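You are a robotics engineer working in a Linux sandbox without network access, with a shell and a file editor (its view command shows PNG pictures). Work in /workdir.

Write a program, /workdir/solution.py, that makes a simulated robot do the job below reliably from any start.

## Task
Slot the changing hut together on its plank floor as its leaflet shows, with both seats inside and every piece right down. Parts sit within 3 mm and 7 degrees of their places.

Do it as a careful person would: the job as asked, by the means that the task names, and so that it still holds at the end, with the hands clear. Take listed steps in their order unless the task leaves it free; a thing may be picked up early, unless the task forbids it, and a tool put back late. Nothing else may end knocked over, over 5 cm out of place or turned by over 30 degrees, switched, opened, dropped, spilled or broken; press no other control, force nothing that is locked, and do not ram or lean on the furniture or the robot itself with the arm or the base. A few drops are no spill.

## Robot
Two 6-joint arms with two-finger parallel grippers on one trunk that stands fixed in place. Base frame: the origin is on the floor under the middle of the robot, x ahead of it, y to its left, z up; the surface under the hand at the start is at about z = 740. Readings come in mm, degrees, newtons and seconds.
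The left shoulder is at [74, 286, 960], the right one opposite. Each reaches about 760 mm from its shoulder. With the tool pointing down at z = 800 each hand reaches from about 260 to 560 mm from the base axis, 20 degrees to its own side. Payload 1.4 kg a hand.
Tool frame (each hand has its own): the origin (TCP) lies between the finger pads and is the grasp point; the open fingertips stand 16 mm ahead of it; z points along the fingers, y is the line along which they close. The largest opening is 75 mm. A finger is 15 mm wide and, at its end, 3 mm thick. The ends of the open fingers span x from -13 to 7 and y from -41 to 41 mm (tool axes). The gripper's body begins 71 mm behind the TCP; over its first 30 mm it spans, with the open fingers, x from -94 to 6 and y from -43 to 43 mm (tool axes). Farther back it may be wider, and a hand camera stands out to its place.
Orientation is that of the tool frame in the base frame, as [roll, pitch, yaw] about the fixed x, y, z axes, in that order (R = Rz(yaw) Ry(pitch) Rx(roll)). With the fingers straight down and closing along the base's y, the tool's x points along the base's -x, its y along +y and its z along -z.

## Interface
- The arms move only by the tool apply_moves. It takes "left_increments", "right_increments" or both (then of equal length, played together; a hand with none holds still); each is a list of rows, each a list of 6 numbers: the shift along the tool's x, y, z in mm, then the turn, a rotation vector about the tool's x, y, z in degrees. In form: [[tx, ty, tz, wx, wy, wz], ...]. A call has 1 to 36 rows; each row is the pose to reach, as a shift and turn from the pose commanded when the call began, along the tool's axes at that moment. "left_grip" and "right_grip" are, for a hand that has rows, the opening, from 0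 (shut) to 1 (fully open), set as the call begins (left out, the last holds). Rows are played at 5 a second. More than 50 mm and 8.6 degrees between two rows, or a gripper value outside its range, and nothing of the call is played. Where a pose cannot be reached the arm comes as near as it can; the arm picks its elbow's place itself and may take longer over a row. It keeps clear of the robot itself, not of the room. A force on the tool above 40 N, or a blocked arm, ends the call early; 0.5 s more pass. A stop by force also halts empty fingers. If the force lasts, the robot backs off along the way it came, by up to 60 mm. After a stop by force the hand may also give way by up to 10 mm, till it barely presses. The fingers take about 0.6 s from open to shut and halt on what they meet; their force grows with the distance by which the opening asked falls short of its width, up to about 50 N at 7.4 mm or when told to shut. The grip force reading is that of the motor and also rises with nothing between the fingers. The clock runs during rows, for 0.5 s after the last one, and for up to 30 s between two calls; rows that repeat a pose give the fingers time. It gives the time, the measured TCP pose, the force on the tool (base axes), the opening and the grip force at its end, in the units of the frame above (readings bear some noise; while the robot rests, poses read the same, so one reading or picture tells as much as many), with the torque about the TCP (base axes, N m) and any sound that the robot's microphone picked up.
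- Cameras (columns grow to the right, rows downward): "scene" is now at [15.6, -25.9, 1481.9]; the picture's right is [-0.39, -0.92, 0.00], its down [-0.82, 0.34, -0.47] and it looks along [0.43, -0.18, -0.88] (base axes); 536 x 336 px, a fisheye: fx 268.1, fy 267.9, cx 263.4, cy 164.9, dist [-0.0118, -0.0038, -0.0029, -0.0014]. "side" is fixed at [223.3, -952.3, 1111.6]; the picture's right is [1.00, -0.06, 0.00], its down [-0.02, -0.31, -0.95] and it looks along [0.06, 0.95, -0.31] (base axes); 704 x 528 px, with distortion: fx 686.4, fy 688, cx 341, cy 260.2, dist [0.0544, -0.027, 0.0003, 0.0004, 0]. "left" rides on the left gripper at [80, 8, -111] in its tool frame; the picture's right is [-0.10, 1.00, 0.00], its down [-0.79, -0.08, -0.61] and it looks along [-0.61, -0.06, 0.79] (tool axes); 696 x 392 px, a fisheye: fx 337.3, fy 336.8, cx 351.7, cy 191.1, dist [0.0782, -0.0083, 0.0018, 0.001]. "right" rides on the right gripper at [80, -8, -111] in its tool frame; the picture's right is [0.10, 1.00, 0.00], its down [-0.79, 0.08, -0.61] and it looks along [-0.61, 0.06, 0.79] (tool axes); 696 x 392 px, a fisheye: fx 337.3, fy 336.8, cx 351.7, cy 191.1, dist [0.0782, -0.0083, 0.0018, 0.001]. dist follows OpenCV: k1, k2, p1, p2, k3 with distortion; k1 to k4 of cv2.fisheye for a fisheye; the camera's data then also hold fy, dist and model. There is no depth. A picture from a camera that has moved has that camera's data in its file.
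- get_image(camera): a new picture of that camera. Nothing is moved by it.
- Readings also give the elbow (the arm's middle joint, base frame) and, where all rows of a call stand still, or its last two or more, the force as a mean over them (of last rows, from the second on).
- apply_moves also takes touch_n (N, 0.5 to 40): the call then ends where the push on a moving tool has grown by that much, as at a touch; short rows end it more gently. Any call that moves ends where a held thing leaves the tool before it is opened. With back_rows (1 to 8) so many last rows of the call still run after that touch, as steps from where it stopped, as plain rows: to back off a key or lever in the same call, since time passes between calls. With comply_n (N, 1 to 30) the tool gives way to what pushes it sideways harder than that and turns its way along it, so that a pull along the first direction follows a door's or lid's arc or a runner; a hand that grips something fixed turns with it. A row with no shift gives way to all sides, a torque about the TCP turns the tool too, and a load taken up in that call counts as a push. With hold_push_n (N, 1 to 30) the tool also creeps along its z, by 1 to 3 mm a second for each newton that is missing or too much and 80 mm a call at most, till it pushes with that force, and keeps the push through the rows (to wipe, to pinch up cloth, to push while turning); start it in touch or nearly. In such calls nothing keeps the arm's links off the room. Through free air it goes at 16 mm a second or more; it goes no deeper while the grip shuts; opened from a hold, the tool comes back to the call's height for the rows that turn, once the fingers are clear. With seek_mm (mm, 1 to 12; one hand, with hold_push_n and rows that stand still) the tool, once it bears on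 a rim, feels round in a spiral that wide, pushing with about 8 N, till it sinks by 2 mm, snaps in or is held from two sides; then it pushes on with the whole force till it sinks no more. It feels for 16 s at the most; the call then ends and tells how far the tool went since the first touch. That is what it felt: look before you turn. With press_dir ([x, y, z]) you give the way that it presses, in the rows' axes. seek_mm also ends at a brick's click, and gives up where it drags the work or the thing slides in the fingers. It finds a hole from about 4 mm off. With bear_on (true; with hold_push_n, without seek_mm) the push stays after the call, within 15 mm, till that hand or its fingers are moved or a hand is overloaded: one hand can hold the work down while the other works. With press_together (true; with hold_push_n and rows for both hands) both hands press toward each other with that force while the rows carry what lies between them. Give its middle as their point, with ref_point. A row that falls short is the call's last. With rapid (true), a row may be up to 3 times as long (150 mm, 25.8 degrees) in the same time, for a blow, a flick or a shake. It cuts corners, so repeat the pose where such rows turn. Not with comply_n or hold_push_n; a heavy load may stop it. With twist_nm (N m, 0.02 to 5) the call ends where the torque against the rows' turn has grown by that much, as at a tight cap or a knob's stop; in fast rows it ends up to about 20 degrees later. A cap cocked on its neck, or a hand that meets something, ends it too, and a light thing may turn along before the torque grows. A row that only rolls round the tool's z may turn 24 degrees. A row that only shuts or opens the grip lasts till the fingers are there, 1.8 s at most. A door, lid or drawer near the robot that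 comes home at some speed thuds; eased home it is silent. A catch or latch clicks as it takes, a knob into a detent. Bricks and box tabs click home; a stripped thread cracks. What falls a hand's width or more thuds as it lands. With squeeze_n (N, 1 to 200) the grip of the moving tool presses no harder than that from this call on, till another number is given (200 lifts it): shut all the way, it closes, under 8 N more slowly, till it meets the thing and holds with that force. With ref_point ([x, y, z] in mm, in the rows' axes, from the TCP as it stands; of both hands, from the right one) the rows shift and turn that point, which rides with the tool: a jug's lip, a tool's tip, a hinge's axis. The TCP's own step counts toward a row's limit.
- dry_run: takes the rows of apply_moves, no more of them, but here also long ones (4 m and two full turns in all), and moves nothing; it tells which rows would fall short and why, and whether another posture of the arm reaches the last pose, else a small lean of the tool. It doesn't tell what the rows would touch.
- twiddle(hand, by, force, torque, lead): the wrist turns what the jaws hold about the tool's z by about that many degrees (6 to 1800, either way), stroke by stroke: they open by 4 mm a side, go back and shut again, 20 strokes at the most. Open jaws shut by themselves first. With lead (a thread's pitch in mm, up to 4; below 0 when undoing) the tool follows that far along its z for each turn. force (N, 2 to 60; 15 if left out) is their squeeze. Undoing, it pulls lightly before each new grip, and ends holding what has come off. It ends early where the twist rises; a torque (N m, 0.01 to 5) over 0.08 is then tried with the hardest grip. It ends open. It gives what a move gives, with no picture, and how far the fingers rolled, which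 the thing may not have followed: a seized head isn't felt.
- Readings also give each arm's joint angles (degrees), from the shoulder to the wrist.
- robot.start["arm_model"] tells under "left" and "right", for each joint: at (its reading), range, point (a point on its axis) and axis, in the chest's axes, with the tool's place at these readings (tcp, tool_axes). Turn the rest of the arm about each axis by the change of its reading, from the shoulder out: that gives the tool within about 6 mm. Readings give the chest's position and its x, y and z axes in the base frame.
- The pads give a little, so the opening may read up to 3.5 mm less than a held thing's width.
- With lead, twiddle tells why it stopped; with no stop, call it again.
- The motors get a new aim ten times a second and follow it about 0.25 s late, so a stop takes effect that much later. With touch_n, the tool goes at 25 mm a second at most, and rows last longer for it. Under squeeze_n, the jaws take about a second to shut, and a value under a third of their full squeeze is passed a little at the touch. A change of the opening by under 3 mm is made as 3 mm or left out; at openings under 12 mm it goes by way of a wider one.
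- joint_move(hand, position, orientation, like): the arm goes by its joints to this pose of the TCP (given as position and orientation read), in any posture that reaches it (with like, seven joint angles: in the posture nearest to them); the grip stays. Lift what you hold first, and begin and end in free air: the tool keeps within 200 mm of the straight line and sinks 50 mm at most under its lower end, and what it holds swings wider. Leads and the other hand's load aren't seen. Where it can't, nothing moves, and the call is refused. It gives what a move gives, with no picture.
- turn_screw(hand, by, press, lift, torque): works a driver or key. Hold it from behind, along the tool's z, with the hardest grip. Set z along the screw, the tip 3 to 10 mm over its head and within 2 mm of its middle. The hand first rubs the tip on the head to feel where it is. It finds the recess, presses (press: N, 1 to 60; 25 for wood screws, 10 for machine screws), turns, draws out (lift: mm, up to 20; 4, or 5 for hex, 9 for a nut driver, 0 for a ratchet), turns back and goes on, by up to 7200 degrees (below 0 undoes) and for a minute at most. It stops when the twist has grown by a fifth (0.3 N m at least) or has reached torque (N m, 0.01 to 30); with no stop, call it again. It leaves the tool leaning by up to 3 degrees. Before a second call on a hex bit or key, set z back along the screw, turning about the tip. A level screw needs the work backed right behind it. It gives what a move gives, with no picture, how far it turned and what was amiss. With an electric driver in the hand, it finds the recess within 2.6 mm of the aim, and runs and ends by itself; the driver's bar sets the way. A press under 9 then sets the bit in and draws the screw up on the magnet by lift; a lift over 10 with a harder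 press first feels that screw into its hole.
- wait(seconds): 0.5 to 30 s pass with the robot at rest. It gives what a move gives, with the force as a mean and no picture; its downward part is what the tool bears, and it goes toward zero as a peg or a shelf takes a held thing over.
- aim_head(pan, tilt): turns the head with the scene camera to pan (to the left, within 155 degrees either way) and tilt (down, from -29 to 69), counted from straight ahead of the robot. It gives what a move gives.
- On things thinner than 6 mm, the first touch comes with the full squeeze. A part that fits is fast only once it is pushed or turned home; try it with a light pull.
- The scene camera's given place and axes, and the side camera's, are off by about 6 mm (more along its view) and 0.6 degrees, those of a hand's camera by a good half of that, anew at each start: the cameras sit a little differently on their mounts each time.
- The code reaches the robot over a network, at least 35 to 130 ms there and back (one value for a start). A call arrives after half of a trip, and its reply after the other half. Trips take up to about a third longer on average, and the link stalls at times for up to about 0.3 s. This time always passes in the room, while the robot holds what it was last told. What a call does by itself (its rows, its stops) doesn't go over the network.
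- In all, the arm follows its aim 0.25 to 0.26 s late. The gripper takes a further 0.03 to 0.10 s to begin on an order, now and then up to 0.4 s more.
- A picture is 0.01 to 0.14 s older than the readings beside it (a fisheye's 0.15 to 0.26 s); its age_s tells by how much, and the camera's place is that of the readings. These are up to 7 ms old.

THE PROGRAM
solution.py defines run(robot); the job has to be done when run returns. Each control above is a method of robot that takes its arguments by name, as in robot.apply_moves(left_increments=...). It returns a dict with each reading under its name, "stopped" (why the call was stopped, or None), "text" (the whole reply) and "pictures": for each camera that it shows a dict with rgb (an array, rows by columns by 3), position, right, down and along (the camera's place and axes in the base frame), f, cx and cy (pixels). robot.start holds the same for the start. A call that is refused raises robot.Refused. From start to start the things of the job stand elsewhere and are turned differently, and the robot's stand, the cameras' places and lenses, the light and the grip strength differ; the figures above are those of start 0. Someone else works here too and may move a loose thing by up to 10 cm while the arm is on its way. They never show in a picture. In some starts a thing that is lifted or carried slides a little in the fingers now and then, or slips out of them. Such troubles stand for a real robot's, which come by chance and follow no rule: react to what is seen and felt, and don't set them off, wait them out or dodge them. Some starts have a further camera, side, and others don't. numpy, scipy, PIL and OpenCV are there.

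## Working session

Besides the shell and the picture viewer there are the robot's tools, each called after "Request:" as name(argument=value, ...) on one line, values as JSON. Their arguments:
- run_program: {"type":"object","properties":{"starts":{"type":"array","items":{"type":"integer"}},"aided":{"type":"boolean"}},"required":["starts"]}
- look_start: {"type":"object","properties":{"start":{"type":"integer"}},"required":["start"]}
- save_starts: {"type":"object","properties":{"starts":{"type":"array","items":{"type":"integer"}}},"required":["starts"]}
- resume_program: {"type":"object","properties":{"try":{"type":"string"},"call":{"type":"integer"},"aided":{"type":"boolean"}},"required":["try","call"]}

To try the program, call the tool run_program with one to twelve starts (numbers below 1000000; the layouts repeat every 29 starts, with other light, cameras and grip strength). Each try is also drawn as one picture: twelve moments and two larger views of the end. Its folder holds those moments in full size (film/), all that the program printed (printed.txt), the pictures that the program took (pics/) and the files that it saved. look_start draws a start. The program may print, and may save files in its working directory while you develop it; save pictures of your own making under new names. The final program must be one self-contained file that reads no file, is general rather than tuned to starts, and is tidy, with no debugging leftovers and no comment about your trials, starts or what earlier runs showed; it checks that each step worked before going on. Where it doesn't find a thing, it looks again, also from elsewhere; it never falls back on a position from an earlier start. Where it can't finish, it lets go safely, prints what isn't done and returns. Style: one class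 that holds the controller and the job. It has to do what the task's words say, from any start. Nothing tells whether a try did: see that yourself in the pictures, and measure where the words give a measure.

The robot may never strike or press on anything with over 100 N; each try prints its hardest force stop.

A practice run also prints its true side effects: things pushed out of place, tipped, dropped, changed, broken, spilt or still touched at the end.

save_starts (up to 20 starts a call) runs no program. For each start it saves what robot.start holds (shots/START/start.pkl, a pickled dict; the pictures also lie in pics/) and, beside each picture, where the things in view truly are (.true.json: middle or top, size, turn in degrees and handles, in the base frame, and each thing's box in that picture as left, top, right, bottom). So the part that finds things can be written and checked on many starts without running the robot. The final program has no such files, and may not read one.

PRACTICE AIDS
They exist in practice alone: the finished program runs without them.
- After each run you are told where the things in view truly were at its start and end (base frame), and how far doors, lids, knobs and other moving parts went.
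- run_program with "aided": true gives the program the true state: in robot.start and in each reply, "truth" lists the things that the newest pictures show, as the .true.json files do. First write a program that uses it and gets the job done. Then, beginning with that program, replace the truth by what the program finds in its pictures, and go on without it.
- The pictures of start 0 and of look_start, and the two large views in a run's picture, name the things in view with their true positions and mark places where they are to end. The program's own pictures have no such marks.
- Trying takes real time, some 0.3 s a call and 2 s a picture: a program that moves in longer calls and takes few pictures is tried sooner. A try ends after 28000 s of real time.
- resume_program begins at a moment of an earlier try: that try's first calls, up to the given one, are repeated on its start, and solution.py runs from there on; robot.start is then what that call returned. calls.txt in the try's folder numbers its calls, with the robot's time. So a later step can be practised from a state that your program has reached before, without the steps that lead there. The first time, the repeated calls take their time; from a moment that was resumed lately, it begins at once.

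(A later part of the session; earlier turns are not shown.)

```bash
cd /workdir; cat dev/src/07_pieces.py | head -62; cat dev/src/15_arms.py
```

```text
# ------------------------------------------------------------------ pieces

def grips_at(spots, width, best_pitch):
    """Ways to hold a piece across its y at these (x, z, cost), from either end and at many pitches."""
    return [Record(pose=hand_pose((x, 0, z), yaw, pitch), width=width, cost=cost + abs(pitch - best_pitch) / 15)
            for (x, z, cost), yaw, pitch in product(spots, (0, 180), range(-30, 71, 5))]


def seat_grips():
    """A seat is held across its top or, which also serves for a tipped one, by the ends of its top."""
    lengthwise = [Record(pose=hand_pose((0, 0, 26), yaw, pitch) @ frame((0, 0, -back)), width=46,
                         cost=1 + back / 6 + min(abs(pitch - 10), 45) / 15)
                  for yaw, pitch, back in product((90, -90), range(-115, 116, 5), (6, 11, 15))
                  if back < 15 or abs(pitch) > 55]
    return grips_at([(0, 34, 0), (-14, 34, 1), (14, 34, 1)], 20, 10) + lengthwise


def piece(name, faces, colour, start, goals=(), grips=(), guides=(), **more):
    """A piece of the kit, with the poses in which it is in its place (goals).

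    Each of its guides is something that it has to slip into or over: the heights over its place at which it meets
    it and is through, and how far to feel for it along x and y.
    """
    part = body(shape(faces), start)
    vars(part).update(dict(
        name=name, colour=colour, goals=goals, grips=grips, guides=guides, skin=skin(faces, 6), troubles=[],
        seen=start is not None,
        loose=start is None,    # no slot holds it
        lies=[],                # the ways it may rest when loose
        stops=[],               # places where it may wait for the other hand or for a new grip, the better kinds first
        host=None,              # the piece whose top it goes into
        trust=.2,               # the weight of its edges when a hand's place is found
        away=0,                 # how far in front of its place it is held first
        give=1.5,               # how far it may be tilted as it goes in
        swivel=.4,              # how far it may be turned out of the plane of the pads
        play=False,             # its place does not centre it
        slack=(2.6, 4.5),       # how far beside its place it may end, and how far turned
        leeway=0), **more)      # how far the planning eases its limits for it
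    part.feet = part.skin[part.skin[:, 2] < part.skin[:, 2].min() + 1]
    return part


def leaflet_steps():
    """The pieces in the order of the leaflet, with their places in the racks and in the hut."""
    floor = piece("plank floor", floor_faces(), PLANK, SAME, trust=1)
    floor_slot = [(10, 5, 1.5, 3.5)]
    tipped = [frame((0, 0, 8), (turn, 0, 0)) for turn in (85, -85)]
    leaning = [frame((0, 0, abs(lean) / 7), (lean, 0, 0)) for lean in (0, 12, -12)]
    spots = list(product([(-45, 0, 0), (-135, -60, -16), (-135, 60, -16)], range(0, 360, 30)))
    seats = [piece("seat", seat_faces(), ORANGE, None, [flat(50, y, -11, yaw) for yaw in (90, -90)], seat_grips(),
                   [(11, 7.5, 3, 3)], lies=[SAME] + tipped,
                   stops=[[flat(*at, yaw) @ lie for at, yaw in spots for lie in lies] for lies in (leaning, tipped)])
             for y in (35, -35)]
    gables = [piece("gable", gable_faces(), TEAL, flat(60, 220 + 50 * i, -2), [flat(30, 70 * i, 0)],
                    grips_at([(0, 90, 0), (15, 80, 1), (-15, 80, 1)], 3, 10), floor_slot,
                    stops=[[flat(30, 70 * j, 0) for j in range(i + 1, 2)]]) for i in (-1, 0, 1)]
    along = [(x, z, abs(x) / 25 + (z - 66) / 6) for x in range(-70, 71, 10) for z in (66, 73, 80)]
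    walls = [piece(name, wall_faces(colours, doorway), colours[1], flat(rack, -245, -13, 90), [flat(x, 0, 0, 90)],
                   grips_at(along, 3, 10), [(83, 68, 0, 3.5), (38, 30, 12, 0)], give=6)
             for name, colours, doorway, rack, x in (
                 ("plain wall", (CREAM, TEAL), [], 115, 70),
                 ("doorway wall", (WHITE, YELLOW), [(19, 0), (19, 58), (51, 58), (51, 0)], 68, -10))]
    # ---------------------------------------------------------------- arms

    def arm_of(self, name):
        """An arm's geometry, and what is known so far of how its true place differs from its readings."""
        start = self.robot.start
        model = start["arm_model"][name]
        chest, tool = frame(start["chest position"]), frame(model["tcp"])
        chest[:3, :3], tool[:3, :3] = (Rotation.from_matrix(np.transpose(axes)).as_matrix()
                                       for axes in (start["chest axes"], model["tool_axes"]))
        axes, limits = np.array(model["axis"])[JOINTS], np.array(model["range"])[JOINTS]
        doubts = [2] * 6 + [0, .3, .4, 1.5, 1.5, 0] + [.5] * 6 + [0] * 6 + [1.5] * 3 + [.4] * 3
        arm = Record(name=name, chest=chest, flange=tool, axes=axes / norm(axes, axis=1, keepdims=True),
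                     points=np.array(model["point"])[JOINTS], rest=np.array(model["at"])[JOINTS],
                     low=limits[:, 0] + (3, 3, 25, 2, 3, 3), high=limits[:, 1] - (3, 3, 3, 2, 3, 3),
                     errors=np.zeros(len(doubts)), doubt=np.diag(np.square(doubts)), rest_error=np.zeros(6),
                     seen=NEUTRAL, mounted=False, part=None, hold=None)
        self.read(arm, start)
        arm.aim = arm.angles
        arm.mount = inv(self.posture(arm, arm.angles).read) @ self.base @ self.view_of(name, start["pictures"][name]).reading
        return arm

    def posture(self, arm, angles):
        """Where the motors put the tool at these angles (read), and where it then truly is (tool)."""
        pose, axes, points = self.base @ arm.chest, np.empty((6, 3)), np.empty((6, 3))
        for i, turn in enumerate(angles - arm.rest):
            axes[i], points[i] = pose[:3, :3] @ arm.axes[i], apply(pose, arm.points[i])
            joint = frame(turn=arm.axes[i] * turn)
            joint[:3, 3] = arm.points[i] - joint[:3, :3] @ arm.points[i]
            pose = pose @ joint
        read = pose @ arm.flange
        rates = twists(axes, points, read[:3, 3])
        masses = np.array([points[2], points[3], apply(read, (-35, 0, -100))])
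        levers = cross(axes[:, None], masses - points[:, None])[..., 2]
        loads = (levers * (np.arange(6)[:, None] < (2, 3, 6))).sum(1) / 100
        shifts, own = np.eye(6), np.zeros((6, 6))
        shifts[:, 3:] = twists(np.eye(3), 0, read[:3, 3])
        own[:3, :3] = own[3:, 3:] = read[:3, :3]
        terms = np.hstack([rates, rates * loads, rates * (angles - NEUTRAL) / 100, shifts, own])
        nearness = np.exp(-((angles - arm.seen) ** 2).sum() / 40 ** 2)
        return Record(read=read, tool=displaced(read, terms @ arm.errors + nearness * arm.rest_error),
                      axes=axes, points=points, rates=rates, terms=terms, friction=FRICTION + DRAG * np.abs(loads))

    def spread(self, arm):
        """How far the tool may be from where it is thought to be, as a covariance."""
        terms = self.posture(arm, arm.angles).terms
        return terms @ arm.doubt @ terms.T + np.diag(np.square([.9] * 3 + [.3] * 3))

    def learn(self, arm, tool, improve):
        """Takes note of the tool's true pose; with improve, also of the joints' offsets and sag that it tells of."""
        posture = self.posture(arm, arm.angles)
        error = difference(posture.read, tool)
        if improve:
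            gain = arm.doubt @ posture.terms.T @ inv(self.spread(arm))
            arm.errors = arm.errors + gain @ (error - posture.terms @ arm.errors)
            arm.doubt = arm.doubt - gain @ posture.terms @ arm.doubt
        arm.rest_error, arm.seen = error - posture.terms @ arm.errors, arm.angles
        self.update(arm)

    def update(self, arm):
        arm.tool = self.posture(arm, arm.angles).tool
        if arm.part:
            arm.part.pose = arm.tool @ arm.hold

    def read(self, arm, reply):
        """Takes an arm's readings. The tool's pose is read more finely than the joints, so it refines them."""
        pose = frame(reply[arm.name + "_position"])
        pose[:3, :3] = Rotation.from_euler("xyz", reply[arm.name + "_orientation"], degrees=True).as_matrix()
        angles = np.array(reply[arm.name + "_joint angles"])[JOINTS]
        posture = self.posture(arm, angles)
        miss = posture.rates.T @ difference(posture.read, self.base @ pose)
        arm.angles = angles + np.linalg.solve(posture.rates.T @ posture.rates + np.eye(6), miss)
        arm.gap = reply[arm.name + "_finger_gap"]
        self.update(arm)

    def solve(self, arm, goal, angles=NEUTRAL, hold=SAME):
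        """Joint angles that bring the tool, or what it holds, to the goal, and the miss. At a limit the turn gives way."""
        weights = np.array([1, 1, 1, .3, .3, .3])
        for turn in range(30):
            posture = self.posture(arm, angles)
            pose = posture.tool @ hold
            miss, rates = difference(pose, goal), twists(posture.axes, posture.points, pose[:3, 3]) * weights[:, None]
            for _ in range(4):
                step = np.linalg.solve(rates.T @ rates + 1e-3 * np.eye(6), rates.T @ (miss * weights))
                blocked = (angles <= arm.low) & (step < 0) | (angles >= arm.high) & (step > 0)
                if not blocked.any():
                    break
                rates[:, blocked] = 0
            size = np.abs(step).max()
            angles = np.clip(angles + step * 20 / max(size, 20), arm.low, arm.high)
            if size < .02 or turn > 8 and size < .01 * norm(miss):
                break
        return angles, miss

    # -------------------------------------------------------------- moving

    def play(self, arm, path, **options):
        """Commands one set of joint angles after the other, with rows between them where a step is too long."""
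        path = [arm.aim] + list(path)
        path = [angles for a, b, step in zip(path, path[1:], np.diff(self.lengths(arm, path)))
                for angles in np.linspace(a, b, int(step / 41) + 2)[1:]]
        for first in range(0, len(path), 36):
            command = inv(self.posture(arm, arm.aim).read)
            rows = [six(command @ self.posture(arm, angles).read).tolist() for angles in path[first:first + 36]]
            try:
                reply = self.robot.apply_moves(**{arm.name + "_increments": rows}, **options)
            except self.robot.Refused as refusal:
                raise Trouble(f"the {arm.name} arm refused a move ({refusal})") from None
            arm.aim = path[first + len(rows) - 1]
            for each in self.arms:
                self.read(each, reply)
            if reply["stopped"] or "out of reach" in reply["text"]:
                short = norm(difference(self.posture(arm, arm.aim).tool, arm.tool)[:3])
                self.anchor(arm)
                if reply["stopped"] or short > 15:
                    raise Trouble(f"the {arm.name} arm stopped short ({reply['stopped'] or 'out of reach'})")

    def anchor(self, arm):
        """Sends an arm to where it has stopped, so that its command is known again."""
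        arm.aim = arm.angles
        pose, like = inv(self.base) @ self.posture(arm, arm.aim).read, np.zeros(7)
        like[JOINTS] = arm.aim
        with suppress(self.robot.Refused):
            self.robot.joint_move(hand=arm.name, position=pose[:3, 3].tolist(), like=like.tolist(),
                                  orientation=Rotation.from_matrix(pose[:3, :3]).as_euler("xyz", degrees=True).tolist())

    def relax(self, arm):
        """Commands an arm to where it is, so that it stops pressing."""
        self.play(arm, [arm.angles])

    def lengths(self, arm, path):
        """The way along a path, in mm, with a degree counted as 5 mm."""
        poses = [self.posture(arm, angles).read for angles in path]
        steps = np.array([difference(a, b) for a, b in zip(poses, poses[1:])]).reshape(-1, 2, 3)
        return np.r_[0, np.cumsum((norm(steps, axis=2) * (1, 5)).max(1) + 1e-6)]

    def follow(self, arm, path, pace):
        """Goes along a path by about pace mm a row, leading each joint by what its friction holds it back."""
        lengths = self.lengths(arm, path)
        if lengths[-1] < 1:
            return
        speeds = np.ones(int(lengths[-1] / pace) + 3)
        speeds[[0, -1]], speeds[[1, -2]] = .3, .7
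        rows = between(path, lengths, np.r_[0, np.cumsum(speeds)] * lengths[-1] / speeds.sum())
        rows = [row + .9 * self.posture(arm, row).friction * np.clip(step / .03, -1, 1)
                for row, step in zip(rows[1:], np.diff(rows, axis=0))]
        self.play(arm, rows + [rows[-1], path[-1]])

    def shake(self, arm, path, swings):
        """Goes along a short path, swinging the joints to and fro so that friction does not hold them off it."""
        posture, count = self.posture(arm, path[-1]), 4 * swings
        axes, ticks = posture.axes, np.arange(count + 8)
        signs = np.sign([1, 1, -axes[1] @ axes[2], -axes[1] @ axes[3], 1, -axes[0] @ axes[5] + 1e-9])
        sizes = np.interp(ticks, (0, count, count + 8), (1.4, 1.15, .7)) * np.resize([-1, -1, 1, 1], len(ticks))
        rows = between(path, np.linspace(0, count, len(path)), ticks) + sizes[:, None] * signs * posture.friction
        self.play(arm, list(rows) + [path[-1]])

    def line(self, arm, angles, goal, hold=SAME):
        """Joint angles along the straight line from a posture to a goal."""
        start = self.posture(arm, angles).tool @ hold
        step, path = difference(start, goal), [angles]
        for share in np.linspace(0, 1, int(norm(step[:3]) / 15) + 2)[1:]:
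            path.append(self.solve(arm, displaced(start, share * step), path[-1], hold)[0])
        return path

    def glide(self, arm, goal, hold=SAME):
        """Brings the tool, or what it holds, straight and slowly to the goal."""
        self.follow(arm, self.line(arm, arm.aim, goal, hold), 8)

    def reach(self, arm, goal):
        """Glides the tool to the goal, and shakes it till it rests close to it."""
        self.glide(arm, goal)
        angles = arm.aim
        for allowed in 1.5, 2, 2.5, 3, 3.5:
            miss = six(inv(self.posture(arm, angles).tool) @ arm.tool)[:3]
            if norm(miss) < allowed:
                break
            if miss[2] < -12:
                raise Trouble("something is in the fingers' way")
            self.shake(arm, [arm.aim, arm.aim + .3 * (angles - arm.angles) * (allowed > 1.5)], 2)

    def travel(self, arm, angles):
        """Takes an arm to a posture by a clear way, after the other arm has made room."""
        for mover, goal in [(self.other(arm), PARKED)] * (angles is not PARKED) + [(arm, angles)]:
            if np.abs(mover.aim - goal).max() > .5:
                path = self.route(mover, goal)
                if path is None:
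                    raise Trouble(f"the {mover.name} arm has no clear way")
                self.follow(mover, path, 28)

    def fingers(self, arm, gap, **options):
        self.play(arm, [arm.aim] * 3, **{arm.name + "_grip": min(gap / 75, 1)}, **options)

    def other(self, arm):
        return self.arms[arm is self.arms[0]]
```

```bash
cd /workdir; cat dev/src/17_plan.py
```

```text
    # ------------------------------------------------------------ planning

    def hand(self, tool, gap):
        """The bodies of a gripper."""
        fingers = [body(mesh, tool @ frame((0, side * gap / 2, 0)), masks=True) for side, mesh in self.finger.items()]
        return fingers + [body(mesh, tool, masks=True) for mesh in self.palm]

    def bulk(self, arm, angles, gap):
        """An arm as convex solids, with the room that the other arm has to leave it."""
        posture = self.posture(arm, angles)
        joints = np.vstack([posture.points[0] - (0, 0, 60), posture.points[1:5]])
        cube = np.array(list(product((-1, 1), repeat=3)))
        ball = np.vstack([cube / np.sqrt(3), np.eye(3), -np.eye(3)])
        return ([b.shape.planes @ inv(b.pose) - (0, 0, 0, 28) for b in self.hand(posture.tool, gap)]
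                + [hull(joints[i:i + 2, None] + 75 * ball) for i in range(4)])

    def obstacles(self, without=None):
        """The table with all that stands on it, room for the leaflet and the other toys, and the robot's body.

        The table and the board are taken a little smaller, as the fingertips may brush them.
        """
        leaflet = hull([(x, y, z) for y in (-900, 900) for x, z in ((140, -22), (340, 245), (340, -22))])
        fixed = [block(*extent[:6]) + (0, 0, 0, 2) for extent in GROUND] + [leaflet, block(-400, 400, -900, -475, -22, 90)]
        return (fixed + [block(*extent) @ inv(self.base) for extent in TRUNK]
                + [p.shape.planes @ inv(p.pose) for p in self.parts if p is not without and p.pose is not None])

    @staticmethod
    def distance(points, solids):
        """For each point, about how far it is from the nearest solid."""
        planes = np.vstack(solids).astype("f4")
        heights = planes[:, :3] @ points.T.astype("f4") + planes[:, 3:]
        ends = np.cumsum([len(s) for s in solids])
        return np.min([heights[end - len(s):end].max(0) for s, end in zip(solids, ends)], 0)

    def clearance(self, arm, angles, gap, solids, load=False):
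        """The room around an arm, and with load around its piece. Wrist and camera are to keep more than the fingers."""
        posture = self.posture(arm, angles)
        hand = np.vstack([points + (0, side * gap / 2, 0) for side, points in self.finger_skin.items()] + [self.palm_skin])
        links = np.vstack([np.linspace(*posture.points[i:i + 2], 8) for i in (2, 3)])
        points = [apply(posture.tool, hand), links]
        margins = [np.clip(-hand[:, 2] / 15, 0, 8), np.full(len(links), 45)]
        if load and arm.part:
            points.append(apply(posture.tool @ arm.hold, arm.part.skin))
            margins.append(np.zeros(len(points[-1])))
        room = (self.distance(np.vstack(points), solids) - np.concatenate(margins)).min()
        commanded = apply(posture.read, hand)
        upper_arm = np.vstack([posture.points[0], np.linspace(*posture.points[1:3], 14)])
        own = min(self.distance(apply(inv(self.base), commanded), [self.beam.shape.planes]).min() - 6,
                  cdist(commanded, upper_arm).min() - 52)
        return room if own > 0 else min(room, own)

    def route(self, arm, angles, others=()):
        """A low way up, across and down that keeps clear of everything and of these other solids, or None."""
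        other = self.other(arm)
        solids = self.obstacles(arm.part) + self.bulk(other, other.angles, other.gap) + list(others)
        rooms = [self.clearance(arm, end, arm.gap, solids, True) for end in (arm.aim, angles)]
        front = apply(self.base, (BEAM[1], 0, 0))[0]
        best, least = None, -12
        for height in 85, 110, 140, 170, 200, 240, 280, 50, -50:
            legs = []
            for end in arm.aim, angles:
                pose = self.posture(arm, end).tool
                rise = max(height - pose[2, 3], 0)
                forward = np.clip(front + 130 - pose[0, 3], 0, max(rise - 20, 0))
                legs.append(self.line(arm, end, frame((forward, 0, rise)) @ pose) if rise else [end])
            count = int(np.abs(legs[0][-1] - legs[1][-1]).max() / 2.5) + 2
            path = legs[0][:-1] + list(np.linspace(legs[0][-1], legs[1][-1], count)) + legs[1][-2::-1]
            ways = self.lengths(arm, path)
            needs = np.minimum(np.minimum(rooms[0] + .2 * ways, rooms[1] + .2 * (ways[-1] - ways)) - 2, 20)
            spare = 0
            for i in np.random.default_rng(0).permutation(len(path)):
                room = self.clearance(arm, path[i], arm.gap, solids, True)
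                spare = min(spare, room - needs[i] if room >= min(needs[i], 4) else -np.inf)
                if spare <= least:
                    break
            if spare > least:
                best, least = path, spare
            if least > -1:
                break
        return best

    def opening(self, arm, part, grip, angles):
        """How far to open the fingers round a piece: half way to where they would touch something else."""
        solids = self.obstacles(part)
        touch = next((spare for spare in range(24, 72, 4) if self.clearance(arm, angles, grip.width + spare, solids) < 0), 72)
        return grip.width + touch / 2

    @staticmethod
    def hover(part, goal):
        """Where a piece is held, clear of everything, to be looked at before it is put down."""
        return frame((-part.away, 0, part.guides[0][0] + 17)) @ goal

    @staticmethod
    def lifted(part, tool):
        """The tool after a piece is lifted: a loose one along the fingers, any other straight out of its slot."""
        return tool @ frame((0, 0, -LIFT)) if part.loose else raised(tool, LIFT)

    def stations(self, arm, tool, above):
        """Gives the joint angles and the miss for the tool at a grip, above it, and drawn back from it."""
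        angles = NEUTRAL
        for pose in tool, above, withdrawn(tool):
            angles, miss = self.solve(arm, pose, angles)
            yield angles, miss

    def rate(self, arm, part, tool, above, width, give, care, solids):
        """The cost of the postures at one end of a move: how tilted and stretched they are, and how tight the room."""
        cost, postures = 0, []
        for (angles, miss), tilt, weight in zip(self.stations(arm, tool, above), (give, give + 5, 20), (1, .3, 0)):
            reached = norm(miss[:3]) < 1 and norm(miss[3:]) < tilt + part.leeway
            room = self.clearance(arm, angles, width + 12, solids) + part.leeway if reached else 0
            if room < .5:
                return np.inf, None
            cost += 8 * norm(miss[3:]) / tilt + weight * (care * (max(75 - angles[2], 0) / 18) ** 2 + 8 / (room + 1))
            postures.append(angles)
        return cost, postures

    def taking(self, arm, part, source, grip, solids):
        """The move's first half. Close to the beam the hand may lean away from it; a loose piece follows the pads."""
        cramped = part.loose and (inv(self.base) @ source)[0, 3] < BEAM[1] + 90
        for lean in (0, 10, 20)[:3 if cramped else 1]:
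            approach = grip.pose @ frame(turn=(np.copysign(lean, (source @ grip.pose)[0, 1]), 0, 0))
            tool = source @ approach
            cost, postures = self.rate(arm, part, tool, self.lifted(part, tool), grip.width, 16 - lean / 2, .4, solids)
            if postures:
                return Record(arm=arm, part=part, grip=grip, source=source, approach=approach, postures=postures,
                              cost=grip.cost + cost + lean / 3)
        return None

    def best_move(self, part, source, goals, enough):
        """The best hand and grip to take a piece to one of these goals, or one whose cost is low enough; else None."""
        solids = self.obstacles(part)
        best, least = None, np.inf
        for grip, arm in product(sorted(part.grips, key=lambda grip: grip.cost), self.arms):
            if least < max(enough, grip.cost + 1):
                break
            downward = [goal for goal in goals if max((source @ grip.pose)[2, 2], (goal @ grip.pose)[2, 2]) < -.3]
            move = downward and self.taking(arm, part, source, grip, solids)
            for goal in downward:
                if move and least > max(enough, move.cost + 1):
                    tool, above = goal @ grip.pose, self.hover(part, goal) @ grip.pose
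                    cost = move.cost + self.rate(arm, part, tool, above, grip.width, part.give, 1, solids)[0]
                    if cost < least:
                        best, least, move.goal = move, cost, goal
        return best

    def plan(self, part):
        """A piece's next move, with as little leeway as will do."""
        for part.leeway in 0, 1.5, 3, 5:
            move = self.next_move(part)
            if move:
                return move
        raise Trouble("no hand can take it to its place")

    def next_move(self, part):
        """A move to the piece's place in the hut or, failing that, to a free stop from which it can go on; else None."""
        move = self.best_move(part, part.pose, part.goals, 0)
        if move:
            return move
        solids, onward = self.obstacles(part), part.goals
        for kind in part.stops:
            free = [stop for stop in kind if norm(difference(part.pose, stop)) > 15
                    and self.distance(apply(raised(stop, 22), part.skin), solids).min() > 3]
            untried = free
            while move := self.best_move(part, part.pose, untried, 12):
                if self.best_move(part, move.goal, onward, 99):
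                    return move
                untried = [stop for stop in untried if stop is not move.goal]
            onward = onward + free
        return None

    def viewpoints(self, arm, point, solids, yaws, pitches, distances, sides=(0,)):
        """Clear postures in which a hand's camera sees the point just below the open fingers, or to a side of them."""
        for yaw, pitch, side in product(yaws, pitches, sides):
            turn = hand_pose((0, 0, 0), yaw, pitch)
            for distance in distances:
                sight = arm.mount[:3, 3] + distance * np.array([-.41, side, .91]) / np.hypot(1, side)
                angles, miss = self.solve(arm, frame(point - apply(turn, sight)) @ turn)
                if norm(miss) < 5 and self.clearance(arm, angles, 75, solids) > 25:
                    yield angles
                    break

    def lookouts(self, arm, point, yaws, pitches):
        """Viewpoints that keep the hand above anything that may lie on the table unseen."""
        solids = self.obstacles() + [block(-300, 200, -500, 500, -20, 60)]
        return self.viewpoints(arm, point, solids, yaws, pitches, (290, 340, 400))

    def way_to_watch(self, move):
        """The free hand's way to where its camera best sees what the working hand's own camera can't, or None."""
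        arm, watcher, part, grip = move.arm, self.other(move.arm), move.part, inv(move.arm.hold)
        busy = [solid for angles, _ in self.stations(arm, move.goal @ grip, self.hover(part, move.goal) @ grip)
                for solid in self.bulk(arm, angles, 45)]
        busy += [part.shape.planes @ inv(pose) for pose in (move.goal, self.hover(part, move.goal))]
        pose = raised(move.goal, part.guides[-1][0] + 10)
        tool = pose @ grip
        things = [(part.shape, pose)] + [(b.shape, b.pose) for b in self.hand(tool, move.grip.width) + [self.beam] + [
            p for p in self.parts if p is not part and p.pose is not None and norm(p.pose[:2, 3]) < 150]]
        point = apply(pose, (0, 0, part.skin[:, 2].mean() / 2))

        def worth(angles):
            seat = self.posture(watcher, angles).tool
            camera = seat @ watcher.mount
            own = [(b.shape, b.pose) for b in self.hand(seat, 75)]
            seen = (self.render(self.lenses[watcher.name], camera, things + own)[2] == 0).sum()
            sight = (point - camera[:3, 3]) / norm(point - camera[:3, 3])
            return np.sqrt(seen) * (.3 + abs(sight @ tool[:3, 1]))

        inward = -np.sign(self.posture(watcher, NEUTRAL).points[0, 1] - self.base[1, 3])
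        postures = self.viewpoints(watcher, point, self.obstacles(part) + busy, inward * np.arange(-20, 131, 25),
                                   (10, 25, 40), (210, 260, 320, 380), (-.45, 0, .45))
        postures = sorted(postures, key=worth, reverse=True)[2 * len(part.troubles):]
        paths = (self.route(watcher, angles, busy) for angles in postures[:12])
        return next((path for path in paths if path), None)
```

```bash
cd /workdir; cat dev/src/20_vision.py
```

```text
    # ------------------------------------------------------------ pictures

    def lens_of(self, camera, picture):
        """A camera's optics, with four rays for each pixel."""
        if camera not in self.lenses:
            height, width = picture["rgb"].shape[:2]
            lens = Record(poly=np.r_[np.asarray(picture["dist"])[3::-1], 1], size=(width, height),
                          focal=np.array([picture["f"], picture["fy"]]), centre=np.array([picture["cx"], picture["cy"]]))
            row, column = np.mgrid[:2 * height, :2 * width]
            pixels = np.stack([column / 2 - .25 + (row % 2 - .5) / 4, row / 2 - .25 - (column % 2 - .5) / 4], -1)
            rays = unproject(lens, pixels).astype("f4")
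            lens.ray_x, lens.ray_y = rays[..., 0].copy(), rays[..., 1].copy()
            self.lenses[camera] = lens
        return self.lenses[camera]

    @staticmethod
    def tones(rgb, blur):
        """Brightness and two colour contrasts on a log scale, which light and shade shift but don't stretch."""
        logs = np.log(cv2.GaussianBlur(rgb.astype("f4"), (0, 0), blur) + 25)
        return logs @ np.array([[.33, 1, .5], [.33, -1, .5], [.33, 0, -1]], "f4")

    @staticmethod
    def slopes(tones):
        return np.stack([cv2.Sobel(tones, -1, 1, 0) / 8, cv2.Sobel(tones, -1, 0, 1) / 8], -1)

    def view_of(self, camera, picture):
        reading = np.eye(4)
        axes = np.array([picture["right"], picture["down"], picture["along"]]).T
        reading[:3, :3], reading[:3, 3] = Rotation.from_matrix(axes).as_matrix(), picture["position"]
        return Record(camera=camera, lens=self.lens_of(camera, picture), rgb=picture["rgb"], reading=reading,
                      tones=self.tones(picture["rgb"], .6), pose=None)

    @staticmethod
    def render(lens, camera_pose, things):
        """Draws (shape, pose) pairs. Gives the picture and, for each ray, 1 / depth and the thing it meets."""
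        nearness = np.zeros(lens.ray_x.shape, "f4")
        label = np.zeros(lens.ray_x.shape, "i2")
        colours, owners = [TABLE], [-1]
        to_camera = inv(camera_pose)
        for index, (mesh, pose) in enumerate(things):
            seen = to_camera @ pose
            rims, normals = apply(seen, mesh.rims), mesh.normals @ seen[:3, :3].T
            offsets = (normals * rims[mesh.starts[:-1]]).sum(1)
            pixels = 2 * project(lens, rims)
            low, high = (f.reduceat(pixels, mesh.starts[:-1]) for f in (np.minimum, np.maximum))
            margin = 3 + (high - low).max(1, keepdims=True) ** 2 / 8000
            low, high = (np.clip(v, 0, 2 * np.array(lens.size)).astype(int) for v in (low - margin, high + margin))
            ahead = np.maximum.reduceat(rims[:, 2], mesh.starts[:-1]) > 5
            upness = mesh.normals @ pose[2, :3]
            shaded = mesh.colours * np.interp(upness, (-1, 0, 1), (.4, .55, 1))[:, None]
            for i in np.flatnonzero((offsets < -1e-3) & ahead & (high > low).all(1)):
                window = np.s_[low[i, 1]:high[i, 1], low[i, 0]:high[i, 0]]
                x, y = lens.ray_x[window], lens.ray_y[window]
                corners = rims[mesh.starts[i]:mesh.starts[i + 1]:4].tolist()
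                a, b, c = (normals[i] / offsets[i]).tolist()
                near = a * x + b * y + c
                hit = near > (0 if mesh.opening[i] else nearness[window])
                for (px, py, pz), (qx, qy, qz) in zip(corners, corners[1:] + corners[:1]):
                    hit &= (py * qz - pz * qy) * x + (pz * qx - px * qz) * y <= py * qx - px * qy
                np.copyto(nearness[window], 0 if mesh.opening[i] else near, where=hit)
                np.copyto(label[window], len(colours), where=hit)
                colours.append(shaded[i])
                owners.append(index)
        image = cv2.resize(np.array(colours).astype("u1")[label], lens.size, interpolation=cv2.INTER_AREA)
        return image, nearness, np.array(owners, "i1")[label]

    @staticmethod
    def profiles(tones, pixels, normals, reach):
        """The change of the tones across edges, from -reach to reach pixels."""
        steps = np.arange(-reach - .5, reach + 1)[None, :, None] * normals[:, None] + pixels[:, None]
        along = normals[:, None, ::-1] * (1, -1)
        lines = sum(cv2.remap(tones, (steps + shift * along).astype("f4"), None, cv2.INTER_LINEAR,
                              borderMode=cv2.BORDER_REPLICATE) for shift in (-1, 0, 1))
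        return np.diff(lines, axis=1) / 3

    def edges(self, view, bodies):
        """Points on the drawn edges of the bodies that have a weight, each with the profile it should show."""
        image, nearness, owner = self.render(view.lens, view.pose, [(b.shape, b.pose) for b in bodies])
        tones = self.tones(image, 1.0)
        slopes = self.slopes(tones)
        xx, xy, yy = (cv2.GaussianBlur((slopes[..., i] * slopes[..., j]).sum(2), (0, 0), 1.0)
                      for i, j in ((0, 0), (0, 1), (1, 1)))
        strength = np.sqrt((slopes ** 2).sum((2, 3)))
        straight = np.hypot(xx - yy, 2 * xy) > .6 * (xx + yy)
        height, width = strength.shape
        cells = (strength * straight)[:height // 4 * 4, :width // 4 * 4].reshape(height // 4, 4, -1, 4)
        cells = cells.swapaxes(1, 2).reshape(height // 4, -1, 16)
        row, column = np.nonzero(cells.max(2) > .02)
        best = cells[row, column].argmax(1)
        row, column = 4 * row + best // 4, 4 * column + best % 4
        keep = (row > 4) & (row < height - 5) & (column > 4) & (column < width - 5)
        row, column = row[keep], column[keep]
        angle = np.arctan2(2 * xy[row, column], (xx - yy)[row, column]) / 2
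        normals = np.stack([np.cos(angle), np.sin(angle)], 1)
        dx, dy = np.rint(normals).astype(int).T
        keep = strength[row, column] >= np.maximum(strength[row + dy, column + dx], strength[row - dy, column - dx])
        rows, columns = (np.stack([2 * v[:, None] + offset.ravel() for v, offset in
                                   zip((row, column), np.mgrid[-2:4, -2:4])]))
        near, owners = nearness[rows, columns], owner[rows, columns]
        body = owners[np.arange(len(row)), near.argmax(1)]
        weights = np.array([b.weight for b in bodies] + [0])
        masks = np.array([b.masks for b in bodies] + [False])
        masked = cv2.dilate(masks[owner[::2, ::2]].astype("u1"), np.ones((11, 11)))[row, column]
        keep &= (weights[body] > 0) & ((masked == 0) | masks[body])
        own = (owners == body[:, None]) & (near > .97 * near.max(1, keepdims=True))
        depth = own.sum(1) / ((near * own).sum(1) + 1e-9)
        pixels, normals, body = np.stack([column, row], 1)[keep].astype(float), normals[keep], body[keep]
        found = Record(body=body, pixels=pixels, normals=normals, weight=weights[body], image=image,
                       points=apply(view.pose, unproject(view.lens, pixels) * depth[keep, None]), expected=None)
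        if len(body):
            found.expected = self.profiles(tones, pixels, normals, 3)
            found.slope = np.einsum("nij,nj->ni", slopes[row, column][keep], normals)
        return found

    def matches(self, view, pixels, normals, expected, reach):
        """For each edge and each shift across it: how well its profile fits there, and the exact shift."""
        windows = np.lib.stride_tricks.sliding_window_view(self.profiles(view.tones, pixels, normals, reach + 4), 7, 1)
        expected = expected * np.hanning(11)[2:-2, None]
        size = norm(expected, axis=(1, 2))[:, None] + 1e-9
        overlap = np.einsum("nsck,nkc->ns", windows, expected) / size
        likeness = overlap / np.sqrt(np.einsum("nsck,nsck->ns", windows, windows) + (.35 * size) ** 2 + .02 ** 2)
        before, peak, after = overlap[:, :-2], overlap[:, 1:-1], overlap[:, 2:]
        quality = np.where((peak >= before) & (peak > after), np.clip(likeness[:, 1:-1], 0, 1) ** 3, 0)
        fraction = np.clip((after - before) / (2 * np.maximum(2 * peak - before - after, 1e-6)), -.5, .5)
        return quality, np.arange(-reach, reach + 1) + fraction

    @staticmethod
    def align(quality, places, rates, weight, state):
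        """The change of the unknowns that lays the edges on their matches, heeding ever nearer matches only."""
        change = np.zeros(len(state))
        for width in np.geomspace(.35 * quality.shape[1], .8, 10):
            belief = quality * np.exp(-.5 * ((places - (rates @ change)[:, None]) / width) ** 2)
            total = belief.sum(1)
            trust = weight * total / (total + .08) * belief.max(1) ** .3 / max(width, 1) ** 2
            information = rates.T @ (rates * trust[:, None]) + np.eye(len(state))
            change = np.linalg.solve(information, rates.T @ (trust * (belief * places).sum(1) / (total + 1e-9)) - state)
        misses = places - (rates @ change)[:, None]
        return change, information, (quality * np.exp(-.5 * (misses / 1.2) ** 2)).max(1)

    @staticmethod
    def motion(view, found, bodies, unknowns):
        """How the edge points move in the picture with each unknown, in pixels for each of its sigmas."""
        to_camera = inv(view.pose)
        seen = apply(to_camera, found.points)
        flow = np.stack([project(view.lens, seen + step) - project(view.lens, seen - step)
                         for step in np.eye(3) / 2], -1) @ to_camera[:3, :3]
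        columns = []
        for unknown in unknowns:
            moves = [any(b is m for m in unknown.moves) for b in bodies]
            sign = np.array(moves, float)[found.body] - any(view is m for m in unknown.moves)
            arm = found.points - unknown.pose[:3, 3]
            axes = unknown.pose[:3, :3].T
            shifts = np.concatenate([np.tile(axes, (len(arm), 1, 1)), np.radians(np.cross(axes, arm[:, None]))], 1)
            columns.append(sign[:, None, None] * (flow @ shifts.swapaxes(1, 2)) @ unknown.spread)
        return np.concatenate(columns, 2)

    def search(self, view, found, motion, state):
        """Tries a grid of larger steps along the least certain directions, refines the best ones, and picks one."""
        odds = found.weight * np.minimum(norm(found.slope, axis=1), .1) ** 2
        chosen = np.random.default_rng(0).choice(len(odds), min(len(odds), 400), False, odds / odds.sum())
        motion, pixels, normals = motion[chosen], found.pixels[chosen], found.normals[chosen]
        _, gains, directions = np.linalg.svd(motion.reshape(-1, motion.shape[2]) / np.sqrt(len(motion)), False)
        gains, directions = gains[:4], directions[:4]
        cell = 2.
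        while np.prod(2 * np.floor(3 * gains / cell) + 1) > 9000:
            cell *= 1.1
        counts = np.floor(3 * gains / cell).astype(int)
        grid = np.stack(np.meshgrid(*[np.arange(-n, n + 1) * cell / (g + 1e-9) for n, g in zip(counts, gains)],
                                    indexing="ij"), -1).reshape(-1, len(gains))
        grid = grid[norm(grid, axis=1) <= 3.3]
        steps = grid @ directions
        slopes = self.slopes(self.tones(view.rgb, .9))
        slopes /= np.sqrt((slopes ** 2).sum((2, 3), keepdims=True) + .03 ** 2)
        field = cv2.GaussianBlur(slopes.reshape(*slopes.shape[:2], 6), (0, 0), cell / 3)
        wanted = (found.slope[chosen, :, None] * normals[:, None]).reshape(-1, 6).astype("f4")
        wanted /= np.sqrt((wanted ** 2).sum(1, keepdims=True) + .03 ** 2)
        spots = np.rint(pixels + np.einsum("nij,hj->hni", motion, steps, optimize=True)).astype(int)
        spots = np.clip(spots, 0, np.array(view.lens.size) - 1)
        scores = np.einsum("hnc,nc->h", field[spots[..., 1], spots[..., 0]], wanted)
        scores *= 1 - .02 * ((steps + state) ** 2).sum(1)
        rates, weight = np.einsum("ni,nij->nj", normals, motion), found.weight[chosen]
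        results = []
        while len(results) < 14 and scores.max() > -np.inf:
            best = scores.argmax()
            scores[norm((grid - grid[best]) * gains, axis=1) < 1.5 * cell] = -np.inf
            step = steps[best]
            for reach in (int(cell) + 3, 3):
                matched = self.matches(view, pixels + motion @ step, normals, found.expected[chosen], reach)
                change, _, support = self.align(*matched, rates, weight, state + step)
                step = step + change
            results.append((support.mean() * (1 - .01 * ((step + state) ** 2).sum()), step))
        return max(results, key=lambda result: result[0])[1]

    def fit(self, views, unknowns, wide=False, passes=(6, 3)):
        """Moves cameras and bodies, within the unknowns' spreads, till the drawing lies on the pictures.

        views are (view, bodies) pairs. Each body is left with the share of its edges that were found (score),
        each unknown with what it has moved (step) and the spread that remains (left).
        """
        ends = np.cumsum([u.spread.shape[1] for u in unknowns])
        state = np.zeros(ends[-1])
        information = np.eye(len(state))

        def advance(change):
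            state[:] += change
            for unknown, part in zip(unknowns, np.split(change, ends[:-1])):
                shift = nudged(unknown.pose, unknown.spread @ part) @ inv(unknown.pose)
                for thing in [unknown] + unknown.moves:
                    thing.pose = shift @ thing.pose

        for view, bodies in views[:wide]:
            found = self.edges(view, bodies)
            if len(found.body) > 5:
                advance(self.search(view, found, self.motion(view, found, bodies, unknowns), state))
        for reach in passes:
            sets = [(view, bodies, self.edges(view, bodies)) for view, bodies in views]
            for view, bodies, found in sets:
                view.drawing = found.image
                for body in bodies:
                    body.score, body.count = 0, 0
            sets = [s for s in sets if len(s[2].body)]
            if not sets:
                break
            rates = np.vstack([np.einsum("ni,nij->nj", f.normals, self.motion(v, f, b, unknowns)) for v, b, f in sets])
            matched = [self.matches(v, f.pixels, f.normals, f.expected, reach) for v, _, f in sets]
            weight = np.concatenate([f.weight for _, _, f in sets])
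            change, information, support = self.align(*map(np.vstack, zip(*matched)), rates, weight, state)
            advance(change)
            good = support > .08
            names = np.concatenate([np.array([id(b) for b in bodies])[f.body] for _, bodies, f in sets])
            for body in (b for _, bodies, _ in sets for b in bodies):
                body.count = int((names == id(body)).sum())
                body.score = good[names == id(body)].sum() / max(body.count, 1)
        covariance = inv(information)
        for unknown, part in zip(unknowns, np.split(np.arange(len(state)), ends[:-1])):
            unknown.step = unknown.spread @ state[part]
            unknown.left = unknown.spread @ np.linalg.cholesky(covariance[np.ix_(part, part)])

    @staticmethod
    def unknown(pose, spread, *moves):
        """A shift and turn along the axes of pose, of these cameras and bodies, with its sigmas."""
        spread = np.asarray(spread, float)
        return Record(pose=pose, spread=np.diag(spread) if spread.ndim == 1 else spread, moves=list(moves))
```

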